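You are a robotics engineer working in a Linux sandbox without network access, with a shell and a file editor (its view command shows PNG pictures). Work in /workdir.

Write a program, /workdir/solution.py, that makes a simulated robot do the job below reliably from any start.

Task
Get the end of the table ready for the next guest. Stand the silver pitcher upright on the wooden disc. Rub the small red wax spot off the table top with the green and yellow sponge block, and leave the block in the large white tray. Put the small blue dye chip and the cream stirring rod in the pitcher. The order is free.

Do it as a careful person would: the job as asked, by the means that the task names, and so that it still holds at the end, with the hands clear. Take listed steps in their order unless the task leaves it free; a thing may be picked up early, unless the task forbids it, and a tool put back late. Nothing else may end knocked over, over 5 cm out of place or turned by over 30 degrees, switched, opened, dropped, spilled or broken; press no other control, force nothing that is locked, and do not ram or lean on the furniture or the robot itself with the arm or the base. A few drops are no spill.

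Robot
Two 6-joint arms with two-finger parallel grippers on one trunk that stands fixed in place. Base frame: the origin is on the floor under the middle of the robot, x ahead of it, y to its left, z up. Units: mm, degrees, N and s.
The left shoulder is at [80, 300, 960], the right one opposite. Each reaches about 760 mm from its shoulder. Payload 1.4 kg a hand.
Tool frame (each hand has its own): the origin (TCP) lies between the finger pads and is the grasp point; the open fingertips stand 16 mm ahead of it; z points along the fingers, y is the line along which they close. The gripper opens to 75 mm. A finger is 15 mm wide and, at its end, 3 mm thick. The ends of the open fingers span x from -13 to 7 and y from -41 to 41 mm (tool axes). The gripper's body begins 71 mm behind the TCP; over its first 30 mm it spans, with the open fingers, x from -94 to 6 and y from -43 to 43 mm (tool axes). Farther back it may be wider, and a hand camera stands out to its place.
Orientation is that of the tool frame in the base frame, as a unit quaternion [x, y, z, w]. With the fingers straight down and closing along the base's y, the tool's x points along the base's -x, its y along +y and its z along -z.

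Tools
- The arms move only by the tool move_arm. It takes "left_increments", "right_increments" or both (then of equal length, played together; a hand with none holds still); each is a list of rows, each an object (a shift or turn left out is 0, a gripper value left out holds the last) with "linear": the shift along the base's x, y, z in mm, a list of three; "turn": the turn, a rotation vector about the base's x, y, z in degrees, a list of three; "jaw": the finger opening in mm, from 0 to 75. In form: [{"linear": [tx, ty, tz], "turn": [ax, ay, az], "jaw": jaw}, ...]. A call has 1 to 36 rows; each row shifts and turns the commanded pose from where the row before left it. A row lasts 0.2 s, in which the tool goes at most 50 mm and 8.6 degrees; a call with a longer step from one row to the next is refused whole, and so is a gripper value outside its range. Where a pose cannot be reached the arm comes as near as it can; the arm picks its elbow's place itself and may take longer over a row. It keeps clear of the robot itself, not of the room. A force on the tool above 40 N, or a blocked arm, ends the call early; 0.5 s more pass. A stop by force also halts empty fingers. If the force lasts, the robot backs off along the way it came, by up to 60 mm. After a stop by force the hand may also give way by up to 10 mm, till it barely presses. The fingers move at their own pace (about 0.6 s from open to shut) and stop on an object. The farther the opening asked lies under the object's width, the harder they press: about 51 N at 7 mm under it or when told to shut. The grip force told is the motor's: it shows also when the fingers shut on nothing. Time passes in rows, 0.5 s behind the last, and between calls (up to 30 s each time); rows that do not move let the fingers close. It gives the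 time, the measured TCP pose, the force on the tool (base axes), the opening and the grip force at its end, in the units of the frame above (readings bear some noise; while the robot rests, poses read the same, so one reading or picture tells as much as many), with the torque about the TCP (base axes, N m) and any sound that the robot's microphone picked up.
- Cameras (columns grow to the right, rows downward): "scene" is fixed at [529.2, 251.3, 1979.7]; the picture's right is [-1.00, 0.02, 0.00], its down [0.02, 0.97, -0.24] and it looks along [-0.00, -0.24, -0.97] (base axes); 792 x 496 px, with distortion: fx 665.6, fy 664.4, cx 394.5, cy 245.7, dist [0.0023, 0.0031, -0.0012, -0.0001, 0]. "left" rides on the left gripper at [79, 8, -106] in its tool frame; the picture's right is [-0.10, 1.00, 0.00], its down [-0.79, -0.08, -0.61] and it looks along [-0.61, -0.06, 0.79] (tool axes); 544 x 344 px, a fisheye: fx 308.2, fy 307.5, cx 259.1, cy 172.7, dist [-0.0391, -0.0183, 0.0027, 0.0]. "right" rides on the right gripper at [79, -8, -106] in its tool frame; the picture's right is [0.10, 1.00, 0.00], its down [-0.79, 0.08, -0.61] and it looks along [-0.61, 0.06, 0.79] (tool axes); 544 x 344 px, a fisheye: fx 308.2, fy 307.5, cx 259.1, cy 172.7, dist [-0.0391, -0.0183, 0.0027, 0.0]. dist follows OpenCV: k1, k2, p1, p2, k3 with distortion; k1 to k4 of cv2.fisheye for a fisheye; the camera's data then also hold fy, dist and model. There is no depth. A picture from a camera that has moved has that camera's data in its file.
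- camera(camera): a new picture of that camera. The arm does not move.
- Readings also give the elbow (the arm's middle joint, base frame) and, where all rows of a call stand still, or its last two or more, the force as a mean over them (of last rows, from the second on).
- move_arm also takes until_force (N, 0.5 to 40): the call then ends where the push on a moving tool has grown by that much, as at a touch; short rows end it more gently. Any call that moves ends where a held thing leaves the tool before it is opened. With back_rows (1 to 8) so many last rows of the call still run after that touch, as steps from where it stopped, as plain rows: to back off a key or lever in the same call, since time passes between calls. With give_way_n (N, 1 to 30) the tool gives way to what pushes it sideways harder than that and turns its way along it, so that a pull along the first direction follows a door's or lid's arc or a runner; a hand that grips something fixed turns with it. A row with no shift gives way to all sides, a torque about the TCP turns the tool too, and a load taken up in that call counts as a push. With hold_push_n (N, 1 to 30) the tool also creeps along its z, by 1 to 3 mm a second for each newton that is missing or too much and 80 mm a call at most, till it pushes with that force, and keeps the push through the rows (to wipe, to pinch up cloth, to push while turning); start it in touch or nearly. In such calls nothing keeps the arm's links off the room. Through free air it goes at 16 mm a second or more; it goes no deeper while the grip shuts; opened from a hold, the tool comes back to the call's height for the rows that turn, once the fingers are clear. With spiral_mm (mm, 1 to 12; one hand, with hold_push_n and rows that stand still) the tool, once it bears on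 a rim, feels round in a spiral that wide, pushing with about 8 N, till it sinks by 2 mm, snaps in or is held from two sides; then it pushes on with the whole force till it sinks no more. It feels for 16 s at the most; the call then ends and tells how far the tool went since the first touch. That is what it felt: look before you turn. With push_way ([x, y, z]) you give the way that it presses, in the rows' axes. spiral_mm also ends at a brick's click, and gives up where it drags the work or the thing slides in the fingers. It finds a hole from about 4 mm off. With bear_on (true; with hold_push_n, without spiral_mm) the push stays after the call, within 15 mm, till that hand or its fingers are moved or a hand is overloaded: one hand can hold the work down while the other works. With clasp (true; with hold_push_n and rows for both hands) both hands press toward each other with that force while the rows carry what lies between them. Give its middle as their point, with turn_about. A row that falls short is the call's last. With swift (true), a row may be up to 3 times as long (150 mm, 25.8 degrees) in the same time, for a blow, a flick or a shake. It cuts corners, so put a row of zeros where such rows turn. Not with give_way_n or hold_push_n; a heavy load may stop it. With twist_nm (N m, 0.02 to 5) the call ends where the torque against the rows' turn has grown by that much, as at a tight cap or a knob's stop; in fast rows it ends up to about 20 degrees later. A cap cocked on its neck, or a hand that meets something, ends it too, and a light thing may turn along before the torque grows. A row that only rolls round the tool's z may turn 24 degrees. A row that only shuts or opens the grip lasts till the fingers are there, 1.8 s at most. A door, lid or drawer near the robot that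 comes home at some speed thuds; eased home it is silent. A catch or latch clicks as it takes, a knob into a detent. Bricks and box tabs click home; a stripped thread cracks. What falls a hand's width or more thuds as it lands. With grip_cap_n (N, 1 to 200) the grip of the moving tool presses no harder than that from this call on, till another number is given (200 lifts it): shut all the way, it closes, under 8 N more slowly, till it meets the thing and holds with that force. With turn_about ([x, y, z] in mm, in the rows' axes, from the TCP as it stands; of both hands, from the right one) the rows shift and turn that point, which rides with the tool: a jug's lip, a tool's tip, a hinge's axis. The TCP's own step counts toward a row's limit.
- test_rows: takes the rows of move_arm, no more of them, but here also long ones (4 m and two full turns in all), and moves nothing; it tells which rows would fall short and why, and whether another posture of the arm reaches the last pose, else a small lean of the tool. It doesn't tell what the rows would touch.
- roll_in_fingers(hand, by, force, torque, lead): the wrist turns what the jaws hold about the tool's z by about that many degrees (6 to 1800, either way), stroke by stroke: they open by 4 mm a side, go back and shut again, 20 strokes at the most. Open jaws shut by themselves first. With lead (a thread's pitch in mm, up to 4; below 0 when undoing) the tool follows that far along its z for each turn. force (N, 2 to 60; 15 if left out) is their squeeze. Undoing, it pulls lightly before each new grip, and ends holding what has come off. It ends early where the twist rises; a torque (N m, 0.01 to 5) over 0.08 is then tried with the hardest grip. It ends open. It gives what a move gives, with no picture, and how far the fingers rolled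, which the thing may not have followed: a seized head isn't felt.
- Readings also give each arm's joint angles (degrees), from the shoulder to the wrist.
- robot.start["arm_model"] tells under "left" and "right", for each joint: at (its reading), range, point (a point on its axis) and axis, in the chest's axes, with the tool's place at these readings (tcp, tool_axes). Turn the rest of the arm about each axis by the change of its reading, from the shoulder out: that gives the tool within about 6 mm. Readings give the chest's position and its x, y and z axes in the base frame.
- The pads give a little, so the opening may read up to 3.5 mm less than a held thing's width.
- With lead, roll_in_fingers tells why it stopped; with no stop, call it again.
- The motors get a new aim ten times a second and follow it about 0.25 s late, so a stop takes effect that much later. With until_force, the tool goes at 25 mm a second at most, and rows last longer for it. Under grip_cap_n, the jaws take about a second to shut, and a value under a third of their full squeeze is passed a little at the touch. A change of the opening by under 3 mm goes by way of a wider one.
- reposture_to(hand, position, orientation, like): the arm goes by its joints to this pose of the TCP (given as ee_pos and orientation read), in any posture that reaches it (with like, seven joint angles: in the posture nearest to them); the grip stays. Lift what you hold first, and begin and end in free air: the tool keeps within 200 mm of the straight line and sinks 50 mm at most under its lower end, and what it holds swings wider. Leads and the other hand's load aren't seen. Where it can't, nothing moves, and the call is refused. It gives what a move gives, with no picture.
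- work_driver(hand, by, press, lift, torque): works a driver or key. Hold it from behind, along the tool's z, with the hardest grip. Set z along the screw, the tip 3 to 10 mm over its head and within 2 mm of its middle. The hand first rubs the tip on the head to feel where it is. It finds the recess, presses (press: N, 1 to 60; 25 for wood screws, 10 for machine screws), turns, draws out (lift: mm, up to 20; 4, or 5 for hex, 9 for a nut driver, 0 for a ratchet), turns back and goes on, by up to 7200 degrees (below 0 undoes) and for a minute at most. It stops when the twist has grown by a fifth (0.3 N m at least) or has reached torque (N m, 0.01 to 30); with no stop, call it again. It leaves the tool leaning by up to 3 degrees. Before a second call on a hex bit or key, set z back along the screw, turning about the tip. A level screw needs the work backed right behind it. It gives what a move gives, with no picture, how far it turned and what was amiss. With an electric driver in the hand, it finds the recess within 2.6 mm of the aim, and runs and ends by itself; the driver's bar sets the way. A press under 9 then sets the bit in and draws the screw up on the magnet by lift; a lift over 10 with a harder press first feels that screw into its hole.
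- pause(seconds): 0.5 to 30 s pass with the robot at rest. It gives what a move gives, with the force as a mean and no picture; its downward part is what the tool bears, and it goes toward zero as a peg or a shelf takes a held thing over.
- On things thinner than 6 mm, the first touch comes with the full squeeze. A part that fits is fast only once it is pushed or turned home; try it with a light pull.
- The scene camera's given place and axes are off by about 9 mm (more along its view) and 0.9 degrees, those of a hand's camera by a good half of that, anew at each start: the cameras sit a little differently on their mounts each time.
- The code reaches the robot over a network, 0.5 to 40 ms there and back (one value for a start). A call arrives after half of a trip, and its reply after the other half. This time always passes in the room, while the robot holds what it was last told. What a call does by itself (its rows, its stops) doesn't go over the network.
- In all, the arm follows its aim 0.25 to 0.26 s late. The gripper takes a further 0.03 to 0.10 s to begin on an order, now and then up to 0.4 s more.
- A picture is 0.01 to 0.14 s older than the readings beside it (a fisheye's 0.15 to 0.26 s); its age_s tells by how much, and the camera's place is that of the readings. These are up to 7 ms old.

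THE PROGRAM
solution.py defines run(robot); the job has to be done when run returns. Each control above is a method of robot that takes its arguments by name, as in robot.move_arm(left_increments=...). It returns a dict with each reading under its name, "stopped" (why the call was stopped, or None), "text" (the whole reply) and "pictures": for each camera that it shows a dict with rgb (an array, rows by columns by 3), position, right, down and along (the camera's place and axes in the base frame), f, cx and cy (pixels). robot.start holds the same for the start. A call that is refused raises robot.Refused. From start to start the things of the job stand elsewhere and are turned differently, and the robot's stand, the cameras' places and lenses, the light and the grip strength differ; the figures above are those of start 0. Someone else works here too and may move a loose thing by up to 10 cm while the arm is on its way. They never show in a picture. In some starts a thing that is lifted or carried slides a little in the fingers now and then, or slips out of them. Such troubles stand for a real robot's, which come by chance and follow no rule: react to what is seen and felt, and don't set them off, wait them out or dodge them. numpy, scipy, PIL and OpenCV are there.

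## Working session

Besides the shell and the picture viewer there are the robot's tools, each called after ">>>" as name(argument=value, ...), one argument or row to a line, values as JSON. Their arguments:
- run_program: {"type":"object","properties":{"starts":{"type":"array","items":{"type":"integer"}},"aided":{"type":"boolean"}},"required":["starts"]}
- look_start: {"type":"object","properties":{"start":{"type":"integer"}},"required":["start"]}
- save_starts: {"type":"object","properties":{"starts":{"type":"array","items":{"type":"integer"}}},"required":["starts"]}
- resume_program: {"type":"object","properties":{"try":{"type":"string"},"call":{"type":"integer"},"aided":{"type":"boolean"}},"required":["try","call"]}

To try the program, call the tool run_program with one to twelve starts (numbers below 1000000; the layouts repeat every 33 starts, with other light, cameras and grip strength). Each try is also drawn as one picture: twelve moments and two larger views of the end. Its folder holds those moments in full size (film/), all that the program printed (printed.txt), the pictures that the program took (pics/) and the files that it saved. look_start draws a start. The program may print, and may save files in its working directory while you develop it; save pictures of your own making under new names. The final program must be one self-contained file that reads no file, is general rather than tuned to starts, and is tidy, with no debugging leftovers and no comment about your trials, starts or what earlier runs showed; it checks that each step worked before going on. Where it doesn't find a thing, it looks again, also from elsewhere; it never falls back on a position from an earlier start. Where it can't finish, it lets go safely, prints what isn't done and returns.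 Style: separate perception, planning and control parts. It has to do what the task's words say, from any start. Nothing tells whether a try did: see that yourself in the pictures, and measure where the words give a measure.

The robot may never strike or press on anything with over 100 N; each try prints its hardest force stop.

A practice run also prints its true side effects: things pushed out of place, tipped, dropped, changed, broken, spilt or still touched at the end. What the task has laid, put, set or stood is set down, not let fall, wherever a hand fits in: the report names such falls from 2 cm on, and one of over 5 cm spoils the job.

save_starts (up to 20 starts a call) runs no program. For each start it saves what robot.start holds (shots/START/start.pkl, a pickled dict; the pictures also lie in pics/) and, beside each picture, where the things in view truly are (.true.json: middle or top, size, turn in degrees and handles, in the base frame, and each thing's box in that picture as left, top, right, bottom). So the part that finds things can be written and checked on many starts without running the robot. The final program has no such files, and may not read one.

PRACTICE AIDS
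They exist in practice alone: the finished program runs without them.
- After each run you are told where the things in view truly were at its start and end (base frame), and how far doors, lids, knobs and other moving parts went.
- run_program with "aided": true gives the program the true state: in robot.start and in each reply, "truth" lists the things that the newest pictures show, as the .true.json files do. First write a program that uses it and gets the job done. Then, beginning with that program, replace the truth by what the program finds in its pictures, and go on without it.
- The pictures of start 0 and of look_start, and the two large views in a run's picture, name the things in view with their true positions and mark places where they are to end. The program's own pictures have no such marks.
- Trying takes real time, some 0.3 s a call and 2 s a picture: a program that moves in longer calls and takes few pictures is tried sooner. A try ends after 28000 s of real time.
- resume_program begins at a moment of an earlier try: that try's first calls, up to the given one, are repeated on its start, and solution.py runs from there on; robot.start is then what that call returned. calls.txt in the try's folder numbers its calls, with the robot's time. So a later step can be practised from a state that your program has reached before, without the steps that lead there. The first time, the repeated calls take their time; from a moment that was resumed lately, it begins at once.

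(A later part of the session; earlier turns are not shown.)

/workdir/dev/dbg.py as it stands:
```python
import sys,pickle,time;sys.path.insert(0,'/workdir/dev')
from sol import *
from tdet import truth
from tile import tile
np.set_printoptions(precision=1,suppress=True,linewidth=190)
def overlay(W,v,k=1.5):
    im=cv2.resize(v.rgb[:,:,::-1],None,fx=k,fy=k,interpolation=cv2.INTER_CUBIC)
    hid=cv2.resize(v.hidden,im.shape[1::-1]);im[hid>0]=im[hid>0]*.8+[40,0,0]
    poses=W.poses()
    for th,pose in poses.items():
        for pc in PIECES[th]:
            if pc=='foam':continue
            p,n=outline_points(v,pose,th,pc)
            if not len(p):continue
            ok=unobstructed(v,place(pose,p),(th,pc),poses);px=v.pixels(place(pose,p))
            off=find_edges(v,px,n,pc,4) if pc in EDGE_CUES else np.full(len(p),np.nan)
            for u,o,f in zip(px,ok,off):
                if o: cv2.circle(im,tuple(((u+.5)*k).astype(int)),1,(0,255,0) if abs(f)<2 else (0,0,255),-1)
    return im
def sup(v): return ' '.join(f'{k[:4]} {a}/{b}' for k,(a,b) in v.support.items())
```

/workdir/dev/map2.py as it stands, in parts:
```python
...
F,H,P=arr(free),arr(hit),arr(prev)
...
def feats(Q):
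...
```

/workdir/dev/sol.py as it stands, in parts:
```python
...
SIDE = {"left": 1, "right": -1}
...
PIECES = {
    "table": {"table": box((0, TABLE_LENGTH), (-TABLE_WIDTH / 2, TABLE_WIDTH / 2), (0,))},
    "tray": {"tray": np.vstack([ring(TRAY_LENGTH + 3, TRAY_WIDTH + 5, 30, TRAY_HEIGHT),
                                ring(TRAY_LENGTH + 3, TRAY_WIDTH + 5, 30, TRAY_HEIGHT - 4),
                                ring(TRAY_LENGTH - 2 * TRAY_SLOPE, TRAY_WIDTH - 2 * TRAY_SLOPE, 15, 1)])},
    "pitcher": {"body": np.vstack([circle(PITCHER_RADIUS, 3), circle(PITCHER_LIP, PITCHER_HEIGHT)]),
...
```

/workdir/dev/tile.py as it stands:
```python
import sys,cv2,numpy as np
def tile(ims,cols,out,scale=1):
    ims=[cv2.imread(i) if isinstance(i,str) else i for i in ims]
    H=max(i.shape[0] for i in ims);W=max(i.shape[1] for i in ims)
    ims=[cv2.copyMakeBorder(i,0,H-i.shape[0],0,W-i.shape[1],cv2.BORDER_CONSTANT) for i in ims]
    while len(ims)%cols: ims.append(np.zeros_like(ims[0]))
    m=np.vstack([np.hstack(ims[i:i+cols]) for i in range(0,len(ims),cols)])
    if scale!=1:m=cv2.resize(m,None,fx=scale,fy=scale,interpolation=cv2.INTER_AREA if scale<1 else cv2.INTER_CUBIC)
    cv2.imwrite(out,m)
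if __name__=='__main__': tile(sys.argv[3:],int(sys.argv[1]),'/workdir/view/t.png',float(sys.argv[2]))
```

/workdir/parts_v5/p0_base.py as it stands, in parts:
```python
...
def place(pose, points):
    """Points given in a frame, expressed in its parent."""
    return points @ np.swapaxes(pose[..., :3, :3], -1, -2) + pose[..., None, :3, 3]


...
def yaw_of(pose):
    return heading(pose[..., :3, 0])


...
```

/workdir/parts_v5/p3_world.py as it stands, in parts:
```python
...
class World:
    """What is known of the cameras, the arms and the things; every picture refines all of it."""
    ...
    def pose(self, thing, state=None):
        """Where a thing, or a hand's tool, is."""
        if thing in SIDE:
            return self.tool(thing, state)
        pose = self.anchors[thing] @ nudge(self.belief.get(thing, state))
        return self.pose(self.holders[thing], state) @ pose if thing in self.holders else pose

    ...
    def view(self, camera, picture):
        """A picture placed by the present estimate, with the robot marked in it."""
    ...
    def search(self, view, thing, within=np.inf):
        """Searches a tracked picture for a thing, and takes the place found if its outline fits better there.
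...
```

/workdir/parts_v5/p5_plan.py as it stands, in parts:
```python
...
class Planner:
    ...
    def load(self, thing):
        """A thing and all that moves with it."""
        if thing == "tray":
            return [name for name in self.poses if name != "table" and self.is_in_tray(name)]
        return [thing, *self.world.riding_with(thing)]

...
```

```bash
cd /workdir/dev; cat > map4.py <<'E'
from map2 import *
import glob
U=[];src=[]
for d in sorted(glob.glob('../runs/01[4-9]*_start*')+glob.glob('../runs/020*')):
    try: L=pickle.load(open(d+'/log.pkl','rb'))
    except Exception: continue
    for e in L: U.append(np.delete(e['rep'][e['h']+'_joint angles'],2));src.append((d[8:],e['n'],e['held'],'reach' in e['rep']['text']))
U=np.array(U);u,T,pts=feats(U);print(len(U))
ok=np.array([s[0] not in('020_start24511','020_start21439') for s in src])
for k in u: print(k,np.percentile(u[k][ok],[0,.1,.5,1,2,5,10]))
print('q2',np.percentile(U[ok,1],[0,.1,.5,1,2,5,10]),'q3',np.percentile(U[ok,2],[100,99.9,99.5,99,98,95,90]),'q1',np.percentile(U[ok,0],[0,1,99,100]))
for i in np.flatnonzero(ok&((u['upper']<65)|(u['base']<70)|(U[:,1]<-48)|(u['stand']<30)))[::3]: print(src[i],U[i].round(),{k:round(u[k][i]) for k in u})
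print()
for i,s in enumerate(src):
    if s[3] and s[0]=='020_start23487': print(s,U[i].round(),{k:round(u[k][i]) for k in u})
h,T,pts=feats(H)
for a,b,c,d in [(50,62,30,60),(55,65,35,100),(60,70,40,120)]:
    rest=(h['upper']>a)&(h['base']>b)&(h['stand']>c)&(h['mast']>d)&(h['obase']>b);print(a,b,c,d,rest.sum())
    for i in np.flatnonzero(rest): print(H[i].round(),T[i,:3,3].round(),'elbow',pts[i,2].round(),'wrist',pts[i,4].round(),{k:round(h[k][i]) for k in h})
E
time python3 map4.py
```

```text
3540
base [ 50.4  59.9  70.7 124.3 151.2 184.3 221.6]
obase [133.  144.3 221.5 265.3 283.9 322.3 362.7]
upper [ 30.5  50.2  55.6 109.8 132.5 133.5 134.2]
stand [ 15.9  26.9  42.1  51.7  70.4  99.6 132.6]
mast [119.6 137.  155.7 171.7 187.3 219.2 247.5]
wrist [106.9 142.5 158.  190.8 219.5 281.5 327.5]
knuckle [ 68.4  83.3 154.4 182.1 224.6 279.7 339.2]
q2 [-70.7 -60.3 -57.5 -38.7 -29.3 -14.5  -5.6] q3 [175.1 174.5 157.8 150.6 142.  128.  112.7] q1 [-49.4 -32.5  65.5  87.1]
('019_start3084', 198, None, False) [ 32. -55. 140.  32.  82.  -2.] {'base': 86, 'obase': 454, 'upper': 76, 'stand': 98, 'mast': 217, 'wrist': 208, 'knuckle': 215}
('019_start3084', 232, 'pitcher', False) [ 63. -31. 145.  24. 144.  45.] {'base': 156, 'obase': 405, 'upper': 136, 'stand': 27, 'mast': 156, 'wrist': 211, 'knuckle': 209}
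('020_start23487', 149, None, True) [ 66. -60. 148.  44. 136.  42.] {'base': 70, 'obase': 445, 'upper': 54, 'stand': 51, 'mast': 188, 'wrist': 158, 'knuckle': 184}
('020_start23487', 152, None, False) [ 66. -60. 148.  45. 135.  43.] {'base': 70, 'obase': 442, 'upper': 54, 'stand': 48, 'mast': 186, 'wrist': 157, 'knuckle': 183}
('020_start23487', 155, None, False) [ 56. -58. 153.  34. 128.  32.] {'base': 69, 'obase': 446, 'upper': 50, 'stand': 33, 'mast': 197, 'wrist': 153, 'knuckle': 166}
('020_start23487', 158, 'pitcher', False) [ 59. -59. 146.  39. 132.  34.] {'base': 74, 'obase': 448, 'upper': 60, 'stand': 62, 'mast': 194, 'wrist': 173, 'knuckle': 191}
('020_start23487', 162, 'pitcher', False) [ 56. -57. 146.  38. 128.  30.] {'base': 71, 'obase': 450, 'upper': 56, 'stand': 64, 'mast': 198, 'wrist': 177, 'knuckle': 194}
('020_start23487', 178, None, True) [-23. -58. 151.  46.  26. -38.] {'base': 50, 'obase': 509, 'upper': 31, 'stand': 32, 'mast': 266, 'wrist': 146, 'knuckle': 174}
('020_start23487', 182, None, True) [-18. -56. 149.  43.  28. -32.] {'base': 51, 'obase': 501, 'upper': 33, 'stand': 42, 'mast': 262, 'wrist': 158, 'knuckle': 182}

('020_start23487', 146, None, True) [ 75. -58. 143.  54. 142.  52.] {'base': 70, 'obase': 443, 'upper': 54, 'stand': 62, 'mast': 184, 'wrist': 166, 'knuckle': 203}
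('020_start23487', 149, None, True) [ 66. -60. 148.  44. 136.  42.] {'base': 70, 'obase': 445, 'upper': 54, 'stand': 51, 'mast': 188, 'wrist': 158, 'knuckle': 184}
('020_start23487', 178, None, True) [-23. -58. 151.  46.  26. -38.] {'base': 50, 'obase': 509, 'upper': 31, 'stand': 32, 'mast': 266, 'wrist': 146, 'knuckle': 174}
('020_start23487', 180, None, True) [  6. -71. 175.  -2.  24. -18.] {'base': 60, 'obase': 423, 'upper': 57, 'stand': 16, 'mast': 196, 'wrist': 107, 'knuckle': 68}
('020_start23487', 181, None, True) [  8. -70. 175.  -2.  24. -19.] {'base': 60, 'obase': 421, 'upper': 57, 'stand': 17, 'mast': 194, 'wrist': 107, 'knuckle': 69}
('020_start23487', 182, None, True) [-18. -56. 149.  43.  28. -32.] {'base': 51, 'obase': 501, 'upper': 33, 'stand': 42, 'mast': 262, 'wrist': 158, 'knuckle': 182}
('020_start23487', 183, None, True) [ 15. -46. 175. -29.  25. -14.] {'base': 92, 'obase': 401, 'upper': 82, 'stand': 41, 'mast': 194, 'wrist': 139, 'knuckle': 82}
('020_start23487', 184, None, True) [ 17. -42. 175. -34.  25. -14.] {'base': 95, 'obase': 396, 'upper': 85, 'stand': 47, 'mast': 191, 'wrist': 142, 'knuckle': 83}
50 62 30 60 1
[ 99.  21.  61.  43. 132. -22.] [ 112. -190. 1159.] elbow [  43.  186. 1206.] wrist [  -1. -105. 1257.] {'base': 370, 'obase': 174, 'upper': 222, 'stand': 221, 'mast': 63, 'wrist': 495, 'knuckle': 474}
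55 65 35 100 0
60 70 40 120 0
real	0m6.692s
user	0m5.834s
sys	0m0.666s
```

```bash
cd /workdir/dev; cat > starts.py <<'E'
from dbg import *
import glob
for f in sorted(glob.glob('../shots/*/start.pkl'),key=lambda f:(int(f.split('/')[2])%33,int(f.split('/')[2]))):
    n=int(f.split('/')[2]);s=pickle.load(open(f,'rb'))
    for h in SIDE:
        p=np.array(s[h+'_ee_pos']);q=np.delete(s[h+'_joint angles'],2)
        if np.linalg.norm(p-[308,300*SIDE[h],885])>16: print(n%33,n,h,p,q)
E
python3 starts.py; grep -n "leeway" ../parts/*
```

```text
2 2 left [378.2 408.8 895.7] [-16.7  25.3  92.8  61.6  90.2 -16.4]
2 2 right [ 380.7 -409.2  890.3] [-16.5  25.9  93.2  60.3  90.4 -16.4]
2 35 left [375.1 407.5 894.7] [-16.5  25.4  93.   62.2  90.3 -16.9]
2 35 right [ 379.7 -409.8  886.2] [-16.6  26.7  93.1  60.4  90.5 -16.2]
2 200 left [377.7 411.  896. ] [-16.9  25.3  92.8  61.7  90.2 -16.9]
2 200 right [ 381.3 -408.2  890.3] [-16.6  25.9  93.1  60.3  89.9 -16.2]
2 233 left [374.5 407.8 893.1] [-16.6  25.7  93.1  62.2  90.3 -16.9]
2 233 right [ 379.8 -409.1  886.4] [-16.6  26.6  93.2  60.4  90.3 -16.5]
2 266 left [377.  408.6 896.3] [-16.6  25.3  92.8  62.   90.3 -16.9]
2 266 right [ 381.  -409.3  890.5] [-16.5  25.9  93.2  60.4  90.4 -16.4]
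3 3 left [380.2 407.  886.4] [-16.4  25.8  94.1  59.5  89.7 -17.1]
3 3 right [ 377.2 -407.6  885. ] [-16.5  26.   94.4  59.8  90.3 -16.1]
3 36 left [378.8 408.2 886.1] [-16.4  25.9  94.2  59.6  90.2 -17.1]
3 36 right [ 377.4 -407.4  884.8] [-16.5  26.   94.4  59.8  90.3 -16.1]
3 201 left [380.  407.3 886.3] [-16.5  25.8  94.1  59.5  89.7 -16.9]
3 201 right [ 377.3 -408.5  884.7] [-16.6  26.1  94.3  59.8  90.4 -16.1]
3 234 left [378.8 410.5 886.6] [-17.1  25.8  94.1  59.6  89.7 -17. ]
3 234 right [ 377.2 -408.5  885.2] [-16.6  26.   94.3  59.7  90.5 -16.1]
3 267 left [379.8 408.3 886.5] [-16.5  25.9  94.1  59.5  90.1 -16.4]
3 267 right [ 377.1 -407.5  885. ] [-16.5  26.   94.4  59.8  90.3 -16.1]
4 4 left [397.8 299.5 884.6] [ 0.3 26.8 93.2 59.8 90.4 -0.3]
4 4 right [ 292.6 -378.5  884.4] [-15.5   7.3 119.1  53.3  90.7 -15.6]
4 37 left [397.9 300.9 885. ] [-0.3 26.7 93.2 59.9 89.6 -0.3]
4 37 right [ 293.5 -378.   884.7] [-15.4   7.3 119.   53.3  90.4 -15.2]
4 202 left [397.9 300.7 885. ] [-0.3 26.7 93.2 59.9 89.6 -0.3]
4 202 right [ 292.7 -378.6  884.4] [-15.5   7.3 119.1  53.3  90.7 -15.6]
4 235 left [397.6 297.2 884.7] [ 0.3 26.8 93.2 59.9 89.5 -0.3]
4 235 right [ 293.  -377.8  884.5] [-15.5   7.3 119.   53.3  90.5 -15.1]
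4 268 left [398.  300.6 885. ] [-0.3 26.7 93.2 59.9 89.6 -0.3]
4 268 right [ 292.6 -378.6  884.4] [-15.5   7.3 119.1  53.3  90.7 -15.6]
5 5 left [378.5 408.6 887.3] [-16.5  25.8  94.1  59.9  90.3 -17. ]
5 5 right [ 375.4 -406.3  885.1] [-16.5  26.   94.5  60.2  89.9 -17. ]
5 38 left [378.9 408.5 887.2] [-16.4  25.9  94.   59.9  90.5 -16.4]
5 38 right [ 375.2 -406.2  885.1] [-16.5  26.   94.4  60.2  89.9 -17. ]
5 203 left [378.8 408.5 886.9] [-16.5  25.9  94.1  59.8  90.3 -17. ]
5 203 right [ 374.8 -406.6  884.5] [-16.5  26.1  94.5  60.2  90.2 -16.5]
5 236 left [380.  409.3 888.4] [-16.6  25.6  94.   59.7  90.2 -17. ]
5 236 right [ 375.9 -405.8  884.9] [-16.5  26.1  94.4  60.2  89.7 -17. ]
5 269 left [379.7 409.4 888.4] [-16.6  25.6  94.   59.7  90.2 -17. ]
5 269 right [ 375.9 -405.8  885. ] [-16.5  26.1  94.4  60.2  89.7 -17. ]
6 6 left [393.  299.9 889.7] [ 0.3 26.6 92.5 61.9 90.5 -0.3]
6 6 right [ 293.5 -376.1  884.2] [-15.4   7.3 119.1  53.4  89.8 -16. ]
6 39 left [393.8 297.8 890.9] [ 0.3 26.4 92.6 61.7 89.8 -0.3]
6 39 right [ 293.3 -375.8  884.1] [-15.4   7.3 119.1  53.4  89.6 -16. ]
6 204 left [392.7 299.3 889.1] [ 0.3 26.6 92.7 61.8 90.4 -0.3]
6 204 right [ 293.2 -375.8  884.3] [-15.4   7.3 119.1  53.4  89.6 -16. ]
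6 237 left [392.7 303.2 890.3] [-0.3 26.5 92.6 62.  90.4 -0.3]
6 237 right [ 292.8 -377.8  884.7] [-15.4   7.3 119.   53.4  90.3 -16. ]
6 270 left [392.4 299.6 890. ] [ 0.3 26.5 92.6 62.  90.4 -0.3]
6 270 right [ 292.8 -377.9  884.5] [-15.4   7.3 119.   53.4  90.3 -16. ]
6 8190 left [393.6 299.1 891.6] [ 0.5 26.4 92.4 62.  90.4 -0.3]
6 8190 right [ 293.  -376.   884.3] [-15.4   7.3 119.1  53.4  89.7 -16. ]
8 8 left [ 306.   302.5 1033.5] [-0.3  4.8 87.4 87.6 90.3 -0.4]
8 8 right [ 236.3 -462.8 1034.6] [-36.2   1.4  90.8  87.7  90.4 -35.9]
8 206 left [ 306.   302.4 1033.4] [-0.3  4.8 87.4 87.6 90.3 -0.4]
8 206 right [ 236.4 -462.5 1034.6] [-36.2   1.4  90.8  87.7  90.4 -35.9]
8 239 left [ 306.2  299.3 1033.3] [ 0.   4.8 87.4 87.6 89.6 -0.4]
8 239 right [ 236.5 -462.8 1034.4] [-36.2   1.4  90.8  87.7  90.4 -35.9]
8 272 left [ 306.3  302.4 1033.4] [-0.3  4.8 87.4 87.6 90.3 -0.4]
8 272 right [ 236.3 -462.8 1034.3] [-36.2   1.4  90.8  87.7  90.4 -35.9]
9 9 left [ 305.3  300.1 1033.4] [ 0.2  4.8 87.4 87.7 90.3 -0.2]
9 9 right [ 236.8 -462.2 1034.4] [-36.2   1.4  90.8  87.7  90.2 -35.8]
9 207 left [ 305.6  300.1 1033.3] [ 0.2  4.8 87.4 87.7 90.3 -0.3]
9 207 right [ 237.7 -460.5 1033.6] [-36.2   1.5  90.8  87.7  89.5 -35.9]
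9 240 left [ 305.6  301.3 1033.2] [-0.2  4.8 87.4 87.7 90.  -0.2]
9 240 right [ 237.7 -461.  1033.7] [-36.2   1.4  90.8  87.7  89.7 -35.9]
9 273 left [ 305.6  302.  1033.3] [-0.2  4.8 87.4 87.7 90.3 -0.2]
9 273 right [ 237.7 -460.7 1033.4] [-36.2   1.5  90.8  87.7  89.7 -35.8]
11 11 left [ 306.6  299.8 1031.9] [-0.2  4.8 87.7 87.2 89.5 -0.3]
11 11 right [ 242.4 -466.5 1033.7] [-36.2   1.4  90.7  86.   90.3 -36. ]
11 209 left [ 306.2  301.9 1032.5] [-0.2  4.8 87.5 87.4 90.2 -0.3]
11 209 right [ 242.2 -467.  1034.7] [-36.2   1.3  90.6  86.   90.4 -36. ]
11 242 left [ 306.6  299.9 1031.8] [ 0.3  4.8 87.6 87.3 90.3 -0.3]
11 242 right [ 242.5 -466.5 1034. ] [-36.2   1.3  90.7  86.   90.3 -36.1]
11 275 left [ 306.8  297.8 1032. ] [ 0.3  4.8 87.6 87.3 89.5 -0.4]
11 275 right [ 242.4 -466.6 1033.9] [-36.2   1.3  90.7  86.   90.3 -36.1]
13 13 left [397.5 297.5 885.3] [ 0.3 26.7 93.2 60.  89.6 -0.3]
13 13 right [ 292.6 -378.1  884.5] [-15.5   7.3 119.   53.4  90.3 -16. ]
13 211 left [397.3 299.8 885.5] [-0.1 26.6 93.3 60.  89.6 -0.3]
13 211 right [ 292.5 -377.6  884.5] [-15.4   7.3 119.1  53.5  90.2 -16. ]
13 244 left [397.3 300.8 884.9] [-0.2 26.7 93.3 59.9 89.7 -0.3]
13 244 right [ 292.4 -375.6  883.9] [-15.5   7.4 119.1  53.5  89.6 -16.1]
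13 277 left [397.3 301.3 885.7] [-0.3 26.6 93.2 60.  89.7 -0.3]
13 277 right [ 291.9 -377.6  884.3] [-15.5   7.3 119.1  53.5  90.3 -16. ]
14 14 left [ 306.   299.4 1033.5] [ 0.3  4.7 87.4 87.6 90.2 -0.3]
14 14 right [ 238.5 -461.9 1034.5] [-36.2   1.3  90.7  87.4  89.7 -36. ]
14 212 left [ 306.1  300.9 1033.4] [ 0.   4.7 87.4 87.6 90.3 -0.3]
14 212 right [ 238.5 -461.9 1034.6] [-36.2   1.3  90.7  87.4  89.7 -36. ]
14 245 left [ 306.1  300.6 1033.9] [ 0.1  4.7 87.4 87.6 90.3 -0.3]
14 245 right [ 236.8 -463.8 1035.1] [-36.2   1.3  90.7  87.5  90.6 -35.9]
14 278 left [ 305.8  300.4 1033.7] [-0.3  4.7 87.4 87.6 89.7 -0.3]
14 278 right [ 236.7 -463.9 1035. ] [-36.2   1.3  90.7  87.5  90.6 -35.9]
15 15 left [ 306.   300.2 1032.8] [ 0.3  4.9 87.4 87.6 90.5 -0.2]
15 15 right [ 237.1 -462.7 1034.3] [-36.2   1.4  90.8  87.5  90.3 -35.9]
15 213 left [ 306.4  299.9 1032.8] [-0.2  4.9 87.4 87.6 89.6 -0.2]
15 213 right [ 236.9 -462.8 1034.6] [-36.2   1.3  90.8  87.6  90.4 -35.9]
15 246 left [ 306.   300.5 1033.2] [ 0.2  4.8 87.4 87.6 90.5 -0.2]
15 246 right [ 237.2 -462.5 1034.1] [-36.2   1.4  90.8  87.5  90.3 -35.9]
15 279 left [ 306.1  300.8 1032.8] [ 0.2  4.8 87.5 87.5 90.5 -0.2]
15 279 right [ 237.9 -461.4 1034. ] [-36.2   1.4  90.8  87.6  89.7 -35.9]
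16 16 left [ 306.8  298.9 1033. ] [ 0.1  4.9 87.4 87.5 89.8 -0.3]
16 16 right [ 237.7 -461.1 1033.7] [-36.2   1.5  90.8  87.7  89.7 -35.9]
16 214 left [ 306.3  298.1 1033.1] [ 0.3  4.8 87.4 87.6 89.7 -0.3]
16 214 right [ 236.6 -462.4 1034.3] [-36.2   1.4  90.8  87.7  90.4 -35.9]
16 247 left [ 306.3  301.4 1033.2] [-0.2  4.8 87.4 87.6 90.1 -0.3]
16 247 right [ 236.8 -462.2 1033.7] [-36.2   1.5  90.8  87.7  90.2 -36. ]
16 280 left [ 306.4  300.  1033. ] [ 0.3  4.8 87.4 87.6 90.4 -0.3]
16 280 right [ 236.8 -462.2 1033.9] [-36.2   1.5  90.8  87.7  90.2 -36. ]
17 17 left [378.9 409.2 885.5] [-16.5  26.   94.1  59.6  90.4 -17. ]
17 17 right [ 378.4 -408.6  884.7] [-16.6  26.1  94.3  59.5  90.1 -17. ]
17 215 left [379.1 408.5 885.5] [-16.4  26.   94.1  59.5  90.5 -16.4]
17 215 right [ 378.5 -407.5  884.9] [-16.6  26.   94.4  59.5  89.6 -17. ]
17 248 left [378.6 412.1 886.5] [-17.   25.9  94.1  59.6  90.4 -17. ]
17 248 right [ 378.7 -406.9  884.5] [-16.6  26.1  94.3  59.5  89.6 -17. ]
17 281 left [380.  408.5 886.9] [-16.5  25.8  94.1  59.5  90.2 -16.5]
17 281 right [ 378.6 -407.2  884.7] [-16.6  26.   94.4  59.5  89.6 -17. ]
18 18 left [397.4 301.3 884.8] [-0.2 26.7 93.4 59.8 90.  -0.3]
18 18 right [ 292.3 -377.1  883.9] [-15.5   7.4 119.1  53.5  90.  -16. ]
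18 216 left [397.7 299.  884.8] [ 0.  26.7 93.3 59.8 89.6 -0.3]
18 216 right [ 292.4 -375.8  883.9] [-15.5   7.3 119.2  53.5  89.7 -16. ]
18 249 left [397.6 297.8 885.1] [ 0.2 26.7 93.2 59.9 89.6 -0.3]
18 249 right [ 292.7 -378.5  884.3] [-15.6   7.4 119.   53.4  90.3 -16. ]
18 282 left [397.5 300.3 884.6] [ 0.  26.8 93.2 59.9 90.  -0.3]
18 282 right [ 291.9 -378.3  884.3] [-15.5   7.3 119.1  53.5  90.3 -16. ]
19 250 left [397.9 303.5 865.8] [-0.3 27.9 96.  55.7 90.5 -0.3]
19 283 left [397.6 302.8 865.2] [-0.2 28.  96.  55.7 90.4 -0.3]
20 20 left [397.2 302.9 885.6] [-0.3 26.7 93.1 60.1 90.3 -0.3]
20 20 right [ 292.5 -377.3  884.5] [-15.5   7.3 119.1  53.5  90.  -16.2]
20 218 left [397.4 297.1 886.1] [ 0.3 26.6 93.1 60.1 89.6 -0.3]
20 218 right [ 293.  -377.2  884.4] [-15.5   7.4 119.   53.5  90.  -16.3]
20 251 left [397.6 300.6 886.3] [-0.3 26.6 93.1 60.1 89.5 -0.3]
20 251 right [ 292.6 -377.8  884.5] [-15.4   7.3 119.   53.5  90.3 -16.1]
20 284 left [397.5 301.  886.2] [ 0.  26.7 93.1 60.1 90.3 -0.3]
20 284 right [ 292.8 -377.2  884.6] [-15.5   7.3 119.1  53.5  90.  -16.2]
22 22 left [398.7 303.  856.7] [-0.4 29.1 96.5 54.3 90.2 -0.3]
22 220 left [238.6 313.6 871.1] [  0.5 -51.8 164.3  29.   91.2 -15.1]
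22 253 left [238.6 313.5 871.2] [  0.5 -51.8 164.2  28.9  91.2 -15.1]
22 286 left [238.7 313.5 871. ] [  0.5 -51.8 164.2  28.9  91.2 -15.1]
23 23 left [ 305.7  301.2 1033.5] [ 0.1  4.8 87.4 87.7 90.4 -0.2]
23 23 right [ 236.7 -463.2 1034.5] [-36.2   1.3  90.8  87.6  90.5 -35.9]
23 221 left [ 305.9  300.1 1033.2] [-0.3  4.8 87.4 87.7 89.6 -0.2]
23 221 right [ 238.  -461.1 1034. ] [-36.2   1.4  90.8  87.6  89.7 -35.9]
23 254 left [ 305.9  300.2 1033.2] [ 0.3  4.8 87.4 87.7 90.4 -0.2]
23 254 right [ 238.1 -461.2 1034. ] [-36.2   1.4  90.8  87.6  89.7 -35.9]
23 287 left [ 305.7  301.  1033.4] [ 0.1  4.8 87.4 87.7 90.4 -0.2]
23 287 right [ 238.1 -461.2 1033.8] [-36.2   1.4  90.8  87.6  89.7 -35.9]
24 24 left [ 307.1  300.7 1032.9] [ 0.1  4.8 87.4 87.4 90.3 -0.3]
24 24 right [ 237.1 -462.8 1034.3] [-36.2   1.4  90.8  87.5  90.3 -35.8]
24 222 left [ 306.7  300.2 1033.1] [-0.2  4.8 87.4 87.5 89.6 -0.3]
24 222 right [ 237.8 -462.  1034.1] [-36.2   1.4  90.8  87.5  89.9 -35.8]
24 255 left [ 306.7  300.6 1033.4] [ 0.1  4.8 87.4 87.5 90.3 -0.3]
24 255 right [ 236.9 -463.3 1034.5] [-36.2   1.4  90.8  87.5  90.5 -35.8]
24 288 left [ 306.5  302.2 1033.1] [-0.2  4.8 87.4 87.5 90.3 -0.3]
24 288 right [ 237.1 -462.8 1034.1] [-36.2   1.4  90.8  87.5  90.3 -35.8]
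25 25 left [248.8 313.5 880.2] [  0.5 -51.3 163.2  27.3  91.  -16. ]
25 223 left [395.5 305.  773.5] [ -0.7  37.8 103.9  38.6  90.3   0.3]
25 256 left [248.7 313.4 880.5] [  0.5 -51.3 163.2  27.3  91.  -16. ]
25 289 left [248.7 313.4 880. ] [  0.5 -51.3 163.2  27.3  91.  -16. ]
26 26 left [397.1 299.3 884.7] [ 0.4 26.8 93.2 60.  90.5 -0.2]
26 224 left [397.1 301.1 885.2] [-0.3 26.7 93.2 60.  89.8 -0.2]
26 257 left [397.5 298.7 885.6] [ 0.4 26.7 93.2 60.  90.3 -0.2]
26 290 left [397.4 299.1 885.3] [ 0.5 26.7 93.2 60.  90.6 -0.2]
28 28 left [ 307.5  301.6 1033.2] [-0.3  4.8 87.4 87.3 90.  -0.3]
28 28 right [ 238.1 -461.8 1034.7] [-36.2   1.3  90.7  87.5  89.9 -36. ]
28 226 left [ 307.6  302.7 1033. ] [-0.3  4.8 87.4 87.2 90.4 -0.3]
28 226 right [ 237.  -463.5 1034.8] [-36.2   1.3  90.7  87.5  90.5 -36. ]
28 259 left [ 307.8  300.2 1033.2] [ 0.3  4.8 87.4 87.2 90.4 -0.3]
28 259 right [ 236.7 -463.7 1034.8] [-36.2   1.3  90.7  87.5  90.6 -36. ]
28 292 left [ 307.5  300.1 1033.6] [ 0.3  4.7 87.3 87.2 90.4 -0.3]
28 292 right [ 236.8 -463.3 1035.1] [-36.2   1.3  90.7  87.5  90.6 -36. ]
29 29 left [378.6 407.4 885.7] [-16.6  26.   94.1  59.8  89.7 -17.1]
29 29 right [ 377.4 -408.5  885.3] [-16.6  26.   94.4  59.7  90.4 -16.4]
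29 227 left [378.8 407.5 886.5] [-16.6  25.9  94.1  59.8  89.7 -17.1]
29 227 right [ 378.4 -409.2  885.4] [-16.9  26.   94.2  59.6  89.6 -17. ]
29 260 left [378.3 409.7 884.9] [-16.7  26.   94.3  59.5  90.3 -17.1]
29 260 right [ 378.  -406.5  884.5] [-16.5  26.1  94.3  59.7  89.6 -17.1]
29 293 left [378.6 409.8 885.9] [-16.6  26.   94.2  59.6  90.3 -17.1]
29 293 right [ 376.8 -407.7  884.7] [-16.5  26.1  94.4  59.8  90.3 -16.4]
30 30 left [397.7 297.  885.1] [ 0.3 26.7 93.2 59.8 89.6 -0.3]
30 30 right [ 292.8 -378.7  884.3] [-15.5   7.3 119.1  53.4  90.4 -15.9]
30 228 left [397.5 298.  885.1] [ 0.3 26.7 93.3 59.8 89.9 -0.3]
30 228 right [ 292.9 -378.5  884.6] [-15.5   7.3 119.   53.4  90.4 -16. ]
30 261 left [397.8 300.9 885.3] [-0.3 26.7 93.2 59.9 89.6 -0.3]
30 261 right [ 292.4 -378.8  884.6] [-15.6   7.3 119.1  53.4  90.5 -15.9]
30 294 left [397.4 300.7 884.6] [-0.3 26.8 93.3 59.8 89.6 -0.3]
30 294 right [ 292.6 -377.9  884.4] [-15.4   7.3 119.1  53.4  90.4 -16. ]
31 31 left [ 305.7  302.2 1033.4] [-0.3  4.8 87.4 87.7 90.3 -0.3]
31 31 right [ 238.3 -461.  1034. ] [-36.2   1.4  90.8  87.6  89.6 -36. ]
31 229 left [ 305.4  300.4 1033.4] [-0.3  4.8 87.4 87.7 89.7 -0.3]
31 229 right [ 238.2 -461.  1034.2] [-36.2   1.4  90.8  87.6  89.6 -36. ]
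31 262 left [ 305.6  300.6 1033.3] [-0.3  4.8 87.4 87.7 89.8 -0.2]
31 262 right [ 238.1 -461.1 1034.2] [-36.2   1.4  90.8  87.6  89.6 -36. ]
31 295 left [ 305.7  300.  1033.3] [ 0.3  4.8 87.4 87.7 90.3 -0.2]
31 295 right [ 238.5 -461.1 1033.9] [-36.2   1.4  90.8  87.5  89.6 -36. ]
32 32 left [380.9 407.4 887.6] [-16.5  25.7  94.   59.6  89.6 -16.9]
32 32 right [ 379.6 -406.1  885.2] [-16.5  26.   94.2  59.5  89.3 -17. ]
32 230 left [380.7 406.6 886. ] [-16.5  26.   94.   59.5  89.6 -16.3]
32 230 right [ 379.3 -406.8  884.7] [-16.5  26.   94.3  59.5  89.6 -17. ]
32 263 left [380.3 408.5 885.8] [-16.8  26.1  93.9  59.6  89.6 -17. ]
32 263 right [ 378.3 -408.2  885.3] [-16.5  26.   94.3  59.5  90.4 -16.4]
32 296 left [380.4 408.6 886.2] [-16.8  26.1  93.9  59.6  89.6 -17. ]
32 296 right [ 378.3 -408.2  885.1] [-16.5  26.   94.3  59.5  90.4 -16.4]
../parts/p4_space.py:145:        lengths = steps.sum(1) + 20 * np.maximum(6 - leeway(ways).min(1), 0)
../parts/p4_space.py:191:        least = min(2, leeway(start), leeway(goal)) - 0.5
../parts/p4_space.py:192:        return ways[(leeway(ways).min(1) >= least) & (np.abs(np.diff(ways, axis=1)).max((1, 2)) < 15)]
../parts/p4_space.py:195:def leeway(joints):
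../parts/p5_plan.py:253:        return 2 * strain(np.min([leeway(self.world.rough_joints(hand, t)) for t in tools], 0), 3, 12)
../parts/p5_plan.py:393:        return shifted(tool, shifts[np.argmax(np.where(leeway(joints).min(0) > 0, gaps, -999))])
../parts/p7_job.py:91:            arm.follow(np.vstack([rise[leeway(rise) > 2], parked(hand)]), QUICK)
```

>>> save_starts(
  starts=[33022,33055,33088,33121,33154,33187,33220,33025,33058,33091,33124,33157,33190,33223,33256,33289,33019,33052,33085,33118],
)

```text
shots/33022: start.pkl, pics/000_scene.true.json, pics/000_right.true.json, pics/000_left.true.json
shots/33055: start.pkl, pics/000_scene.true.json, pics/000_right.true.json, pics/000_left.true.json
shots/33088: start.pkl, pics/000_scene.true.json, pics/000_right.true.json, pics/000_left.true.json
shots/33121: start.pkl, pics/000_scene.true.json, pics/000_right.true.json, pics/000_left.true.json
shots/33154: start.pkl, pics/000_scene.true.json, pics/000_right.true.json, pics/000_left.true.json
shots/33187: start.pkl, pics/000_scene.true.json, pics/000_right.true.json, pics/000_left.true.json
shots/33220: start.pkl, pics/000_scene.true.json, pics/000_right.true.json, pics/000_left.true.json
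shots/33025: start.pkl, pics/000_scene.true.json, pics/000_right.true.json, pics/000_left.true.json
shots/33058: start.pkl, pics/000_scene.true.json, pics/000_right.true.json, pics/000_left.true.json
shots/33091: start.pkl, pics/000_scene.true.json, pics/000_right.true.json, pics/000_left.true.json
shots/33124: start.pkl, pics/000_scene.true.json, pics/000_right.true.json, pics/000_left.true.json
shots/33157: start.pkl, pics/000_scene.true.json, pics/000_right.true.json, pics/000_left.true.json
shots/33190: start.pkl, pics/000_scene.true.json, pics/000_right.true.json, pics/000_left.true.json
shots/33223: start.pkl, pics/000_scene.true.json, pics/000_right.true.json, pics/000_left.true.json
shots/33256: start.pkl, pics/000_scene.true.json, pics/000_right.true.json, pics/000_left.true.json
shots/33289: start.pkl, pics/000_scene.true.json, pics/000_right.true.json, pics/000_left.true.json
shots/33019: start.pkl, pics/000_scene.true.json, pics/000_right.true.json, pics/000_left.true.json
shots/33052: start.pkl, pics/000_scene.true.json, pics/000_right.true.json, pics/000_left.true.json
shots/33085: start.pkl, pics/000_scene.true.json, pics/000_right.true.json, pics/000_left.true.json
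shots/33118: start.pkl, pics/000_scene.true.json, pics/000_right.true.json, pics/000_left.true.json
```

```bash
cd /workdir/dev; python3 starts.py | awk '$2>33000'; cat > st2.py <<'E'
from dbg import *
import glob,json
ims=[]
for n in [223,25,22,220]:
    s=pickle.load(open(f'../shots/{n}/start.pkl','rb'));W=World(s);v=W.view('scene',s['pictures']['scene'])
    ok=W.search(v,'table');T=W.pose('table') if ok else None
    print(n,ok,None if T is None else (T[:3,3],yaw_of(T)),'corners',None if T is None else place(T,PIECES['table']['table'])[:2,:2].round())
    ims.append(overlay(W,v,1.0))
cv2.imwrite('../view/t.png',np.vstack([np.hstack(ims[:2]),np.hstack(ims[2:])]))
E
python3 st2.py
```

```text
22 33022 left [238.5 313.5 871.1] [  0.5 -51.8 164.2  28.9  91.2 -15.1]
22 33055 left [238.8 313.5 871.2] [  0.5 -51.8 164.3  29.   91.2 -15.1]
22 33088 left [238.6 313.6 871.1] [  0.5 -51.8 164.3  29.   91.2 -15.1]
22 33121 left [238.7 313.3 871. ] [  0.5 -51.8 164.3  29.   91.2 -15.1]
22 33154 left [238.6 313.4 871.1] [  0.5 -51.8 164.3  28.9  91.2 -15.1]
22 33187 left [238.5 313.6 871. ] [  0.5 -51.8 164.2  28.9  91.2 -15.1]
22 33220 left [399.1 300.4 858.3] [-0.2 28.7 96.6 54.3 89.7 -0.2]
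25 33025 left [248.7 313.5 880.1] [  0.5 -51.3 163.2  27.3  91.  -16. ]
25 33058 left [248.6 313.4 880.1] [  0.5 -51.3 163.2  27.3  91.  -16. ]
25 33091 left [248.8 313.3 880.2] [  0.5 -51.3 163.2  27.3  91.  -16. ]
25 33124 left [399.8 305.8 773.1] [ -0.6  37.8 103.8  37.8  90.8   0. ]
25 33157 left [248.8 313.4 880.1] [  0.5 -51.3 163.2  27.3  91.  -16. ]
25 33190 left [398.3 305.3 773.9] [ -0.7  37.7 103.7  38.2  90.3  -0.1]
25 33223 left [248.7 313.3 880.1] [  0.5 -51.3 163.2  27.3  91.  -16. ]
25 33256 left [248.5 313.4 880.1] [  0.5 -51.3 163.2  27.3  91.  -16. ]
25 33289 left [248.7 313.4 880.2] [  0.5 -51.3 163.2  27.3  91.  -16. ]
223 True (array([346.,   0., 900.]), np.float64(0.0)) corners [[ 346. -288.]
 [ 346.  288.]]
25 True (array([370., -12., 900.]), np.float64(7.025620757183882e-15)) corners [[ 370. -300.]
 [ 370.  276.]]
22 True (array([352., -60., 900.]), np.float64(1.1476391939456647e-14)) corners [[ 352. -348.]
 [ 352.  228.]]
220 True (array([334., -48., 900.]), np.float64(1.3672606225686622e-14)) corners [[ 334. -336.]
 [ 334.  240.]]
```

View /workdir/view/t.png

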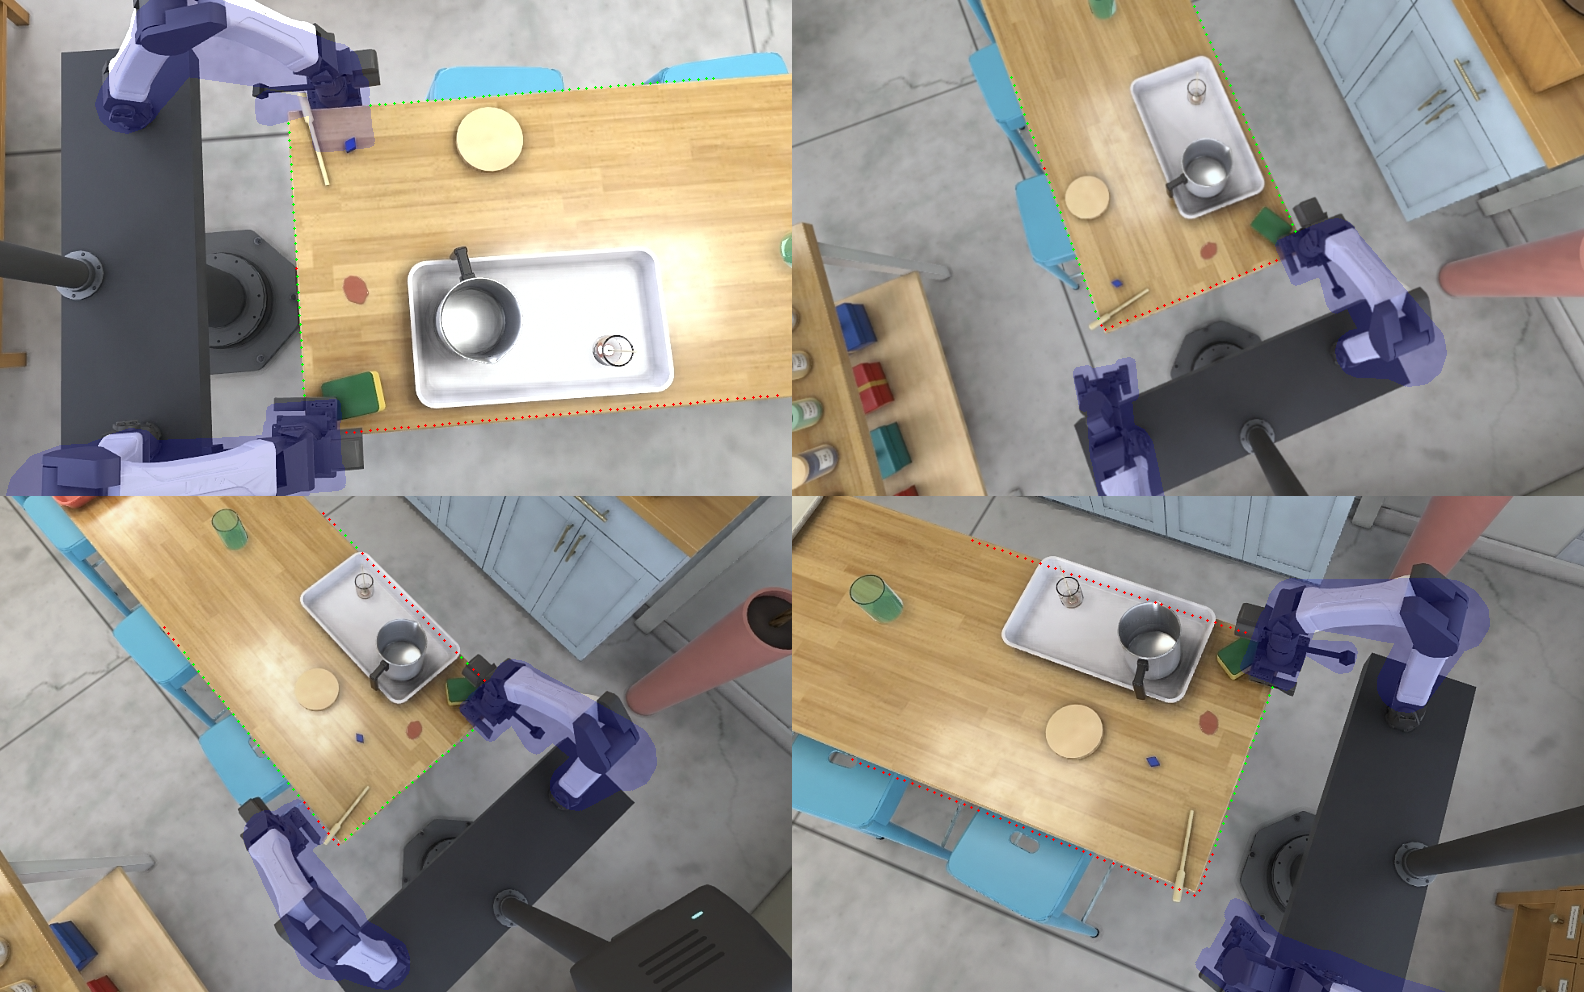

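```bash
cd /workdir/runs; grep -H "grip err" 01[6-9]*/full.txt 020*/full.txt | python3 -c "
import sys,re,numpy as np
o=[]
for l in sys.stdin:
    v=np.array(re.search(r'\[(.*?)\]',l)[1].split(),float);o.append((np.linalg.norm(v),l[:110].strip()))
o.sort(reverse=True);print(len(o),np.percentile([a for a,_ in o],[50,90,95]))
for a,l in o[:16]: print(round(a,1),l)
"; cd ../parts; sed -n 225,300p p5_plan.py; sed -n 375,395p p5_plan.py
```

```text
158 [ 1.42302386  3.58857853 23.7838986 ]
162.6 020_start21439/full.txt:     grip err [-93.9 116.1  64.3] 121.1 force [-2.3  2.4 -2.4]
41.8 020_start24511/full.txt:     grip err [ 35.7  -0.7 -21.8] 3.5 force [-7.2  7.2  9.1]
40.8 020_start24511/full.txt:     grip err [40.4 -1.8  5.6] 1.8 force [-0.5  0.6 -1.6]
38.7 020_start24511/full.txt:     grip err [ 34.2  -8.2 -16.1] 3.4 force [-8.4  4.1  6.5]
37.4 020_start24511/full.txt:     grip err [ 19.5  29.5 -12.2] 4.5 force [-8.   0.5 12.4]
33.7 020_start24511/full.txt:     grip err [ 30.4   1.1 -14.4] 4.0 force [-6.8  5.2  9.1]
31.0 020_start24511/full.txt:     grip err [ 27.5   7.1 -12.3] 3.1 force [-5.8  6.2  8.3]
24.4 020_start24511/full.txt:     grip err [23.4  4.8 -5.1] 1.6 force [ 1.   0.8 -2. ]
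23.7 020_start24511/full.txt:     grip err [23.   2.3 -5.1] 2.1 force [-3.   0.6 -0.9]
21.9 020_start24511/full.txt:     grip err [-15.3  12.5  -9.4] 4.1 force [-5.4  1.2 -0.7]
19.4 020_start23487/full.txt:     grip err [ 11.7   3.5 -15.1] 2.9 force [-2.6  1.5  2.1]
7.2 020_start9220/full.txt:     grip err [-3.4 -6.  -2. ] 1.4 force [2.6 1.2 2.7]
5.3 020_start23487/full.txt:     grip err [ 4.7 -1.5  1.8] 0.9 force [ 0.  -1.5 -1. ]
4.4 019_start9220/full.txt:     grip err [-3.  -3.2 -0.2] 0.9 force [5.1 0.3 3.8]
4.3 020_start21439/full.txt:     grip err [3.8 1.8 0.9] 0.8 force [-2.1  2.8  3.2]
3.6 020_start20414/full.txt:     grip err [-3.1 -1.7  0.7] 0.7 force [8.  0.8 1.6]
    def space(self, hand, *without):
        return Space(self.world, hand, self.poses, without)

    def knows(self, *things):
        return all(thing in self.poses for thing in things)

    def is_in_tray(self, thing):
        return self.knows(thing, "tray") and in_tray(self.poses["tray"], self.poses[thing][:3, 3], TRAY_SLOPE)

    def load(self, thing):
        """A thing and all that moves with it."""
        if thing == "tray":
            return [name for name in self.poses if name != "table" and self.is_in_tray(name)]
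        return [thing, *self.world.riding_with(thing)]

    def room_around(self, thing, poses, *without):
        """How far a thing would be from the others at some poses; only the sponge may come on the wax."""
        space = self.space(None, "table", *self.load(thing), *without)
        if thing != "sponge" and self.world.has_wax():
            space.poses["wax"] = self.poses["table"] @ frame(self.world.wax.mean(0))
        return space.body_gaps(poses, BODIES[thing])

    def nearer_hand(self, thing):
        return min(SIDE, key=lambda hand: flat_distance(self.poses[thing], frame(arm_base(hand))))

    # ---- what speaks against poses of the tool

    def reach_cost(self, hand, *tools):
        return 2 * strain(np.min([leeway(self.world.rough_joints(hand, t)) for t in tools], 0), 3, 12)

    def room_cost(self, hand, opening, tools, without=()):
        """The fingers may come nearer to things than the rest of the arm, and nearest to the table."""
        tools, space = np.array(tools), self.space(hand, *without)
        body = space.arm_gaps(self.world.rough_joints(hand, tools), HAND_BODY).min(0)
        space.poses["table"] = shifted(space.poses["table"], -7 * UP)
        fingers = space.body_gaps(tools, finger_spheres(opening)).min(0)
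        return 3 * strain(body, 0, 20) + 4 * strain(fingers, 0, 9)

    def with_rough_room(self, costs, hand, tools, without):
        """Some costs, each with a quickly found lower bound of its room cost added."""
        costs, kept = costs.copy(), np.isfinite(costs)
        costs[kept] += 3 * strain(self.space(hand, *without).body_gaps(tools[kept], HAND_CORNERS), 0, 20)
        return costs

    def lifted(self, hand, thing, tip):
        """A thing's pose once it is just clear of what it stood on or in; the tray is only slid."""
        pose = self.poses[thing]
        if thing == "tray":
            return pose
        if self.is_in_tray(thing):
            return raised(pose, TRAY_HEIGHT + 18, tip, arm_base(hand))
        return raised(shifted(pose, 8 * unit((arm_base(hand) - pose[:3, 3]) * [1, 1, 0])), 20, tip, arm_base(hand))

    def pick_costs(self, hand, thing):
        """For each grip, the cost of taking and lifting a thing with it, and how far the thing is tipped."""
        if (hand, thing) not in self.picks:
            (grips, costs), hold = GRIPS[thing], HOLDS[thing]
            tools = self.poses[thing] @ grips
            costs = costs + self.reach_cost(hand, tools, tools @ BACKED_OFF)
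            for failure in self.failures:
                if (failure.hand, failure.thing) == (hand, thing):
                    costs += 0.7 * (np.max(gap_between(grips, failure.grip), 0) < 12)
            kept = np.isfinite(costs)
            way = [tools[kept] @ frame((0, 0, -back)) for back in (0, STAND_OFF / 3, STAND_OFF)]
            costs[kept] += self.room_cost(hand, hold.before, way)
            kept, tips = np.isfinite(costs), list(TIPS)[:1 if thing == "tray" else None]
            lifts = np.full((len(tips), len(grips)), np.inf)
            for row, tip in zip(lifts, tips):
                tools = self.lifted(hand, thing, tip) @ grips[kept]
                room = self.room_cost(hand, 20, [tools], self.load(thing))
                row[kept] = TIPS[tip] + self.reach_cost(hand, tools) + room
            self.picks[hand, thing] = costs + lifts.min(0), np.array(tips)[lifts.argmin(0)]
        return self.picks[hand, thing]

    def pick_cost(self, thing):
        return min(self.pick_costs(hand, thing)[0].min() for hand in SIDE)
    def lookouts(self, hand):
        """Postures from which a hand's camera shows the near end of the table, from several sides."""
        base, s = arm_base(hand), SIDE[hand]
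        toward = heading(place(self.poses["table"], np.array([[60.0, 0, 0]]))[0] - base)
        stands = ((330, 0, 130, 20, 0), (400, 0, 100, 25, 35), (500, 10, 160, 62, 0), (430, 35, 140, 45, 0),
                  (430, -20, 140, 45, 0))
        tools = [aimed_tool(hand, base + out * turn(2, toward + s * aside)[:, 0] + up * UP, pitch, s * roll)
                 for out, aside, up, pitch, roll in stands]
        return joints_for(hand, np.array(tools))

    def way_out(self, hand):
        """The tool's pose after the short straight move that best gets an empty hand clear."""
        tool, spheres = self.world.tool(hand), carried_spheres(self.world, hand)
        inward = unit((arm_base(hand) - tool[:3, 3]) * [1, 1, 0])
        shifts = STAND_OFF * unit(np.array([-tool[:3, 2], UP - tool[:3, 2], UP, UP + inward, inward]))
        ways = frame(tool[:3, 3] + np.linspace(0.25, 1, 4)[:, None, None] * shifts, tool[:3, :3])
        joints = self.world.rough_joints(hand, ways)
        gaps = np.minimum(self.space(hand).arm_gaps(joints, spheres), 12).sum(0) - np.arange(len(shifts))
        return shifted(tool, shifts[np.argmax(np.where(leeway(joints).min(0) > 0, gaps, -999))])

    # ---- stations
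```

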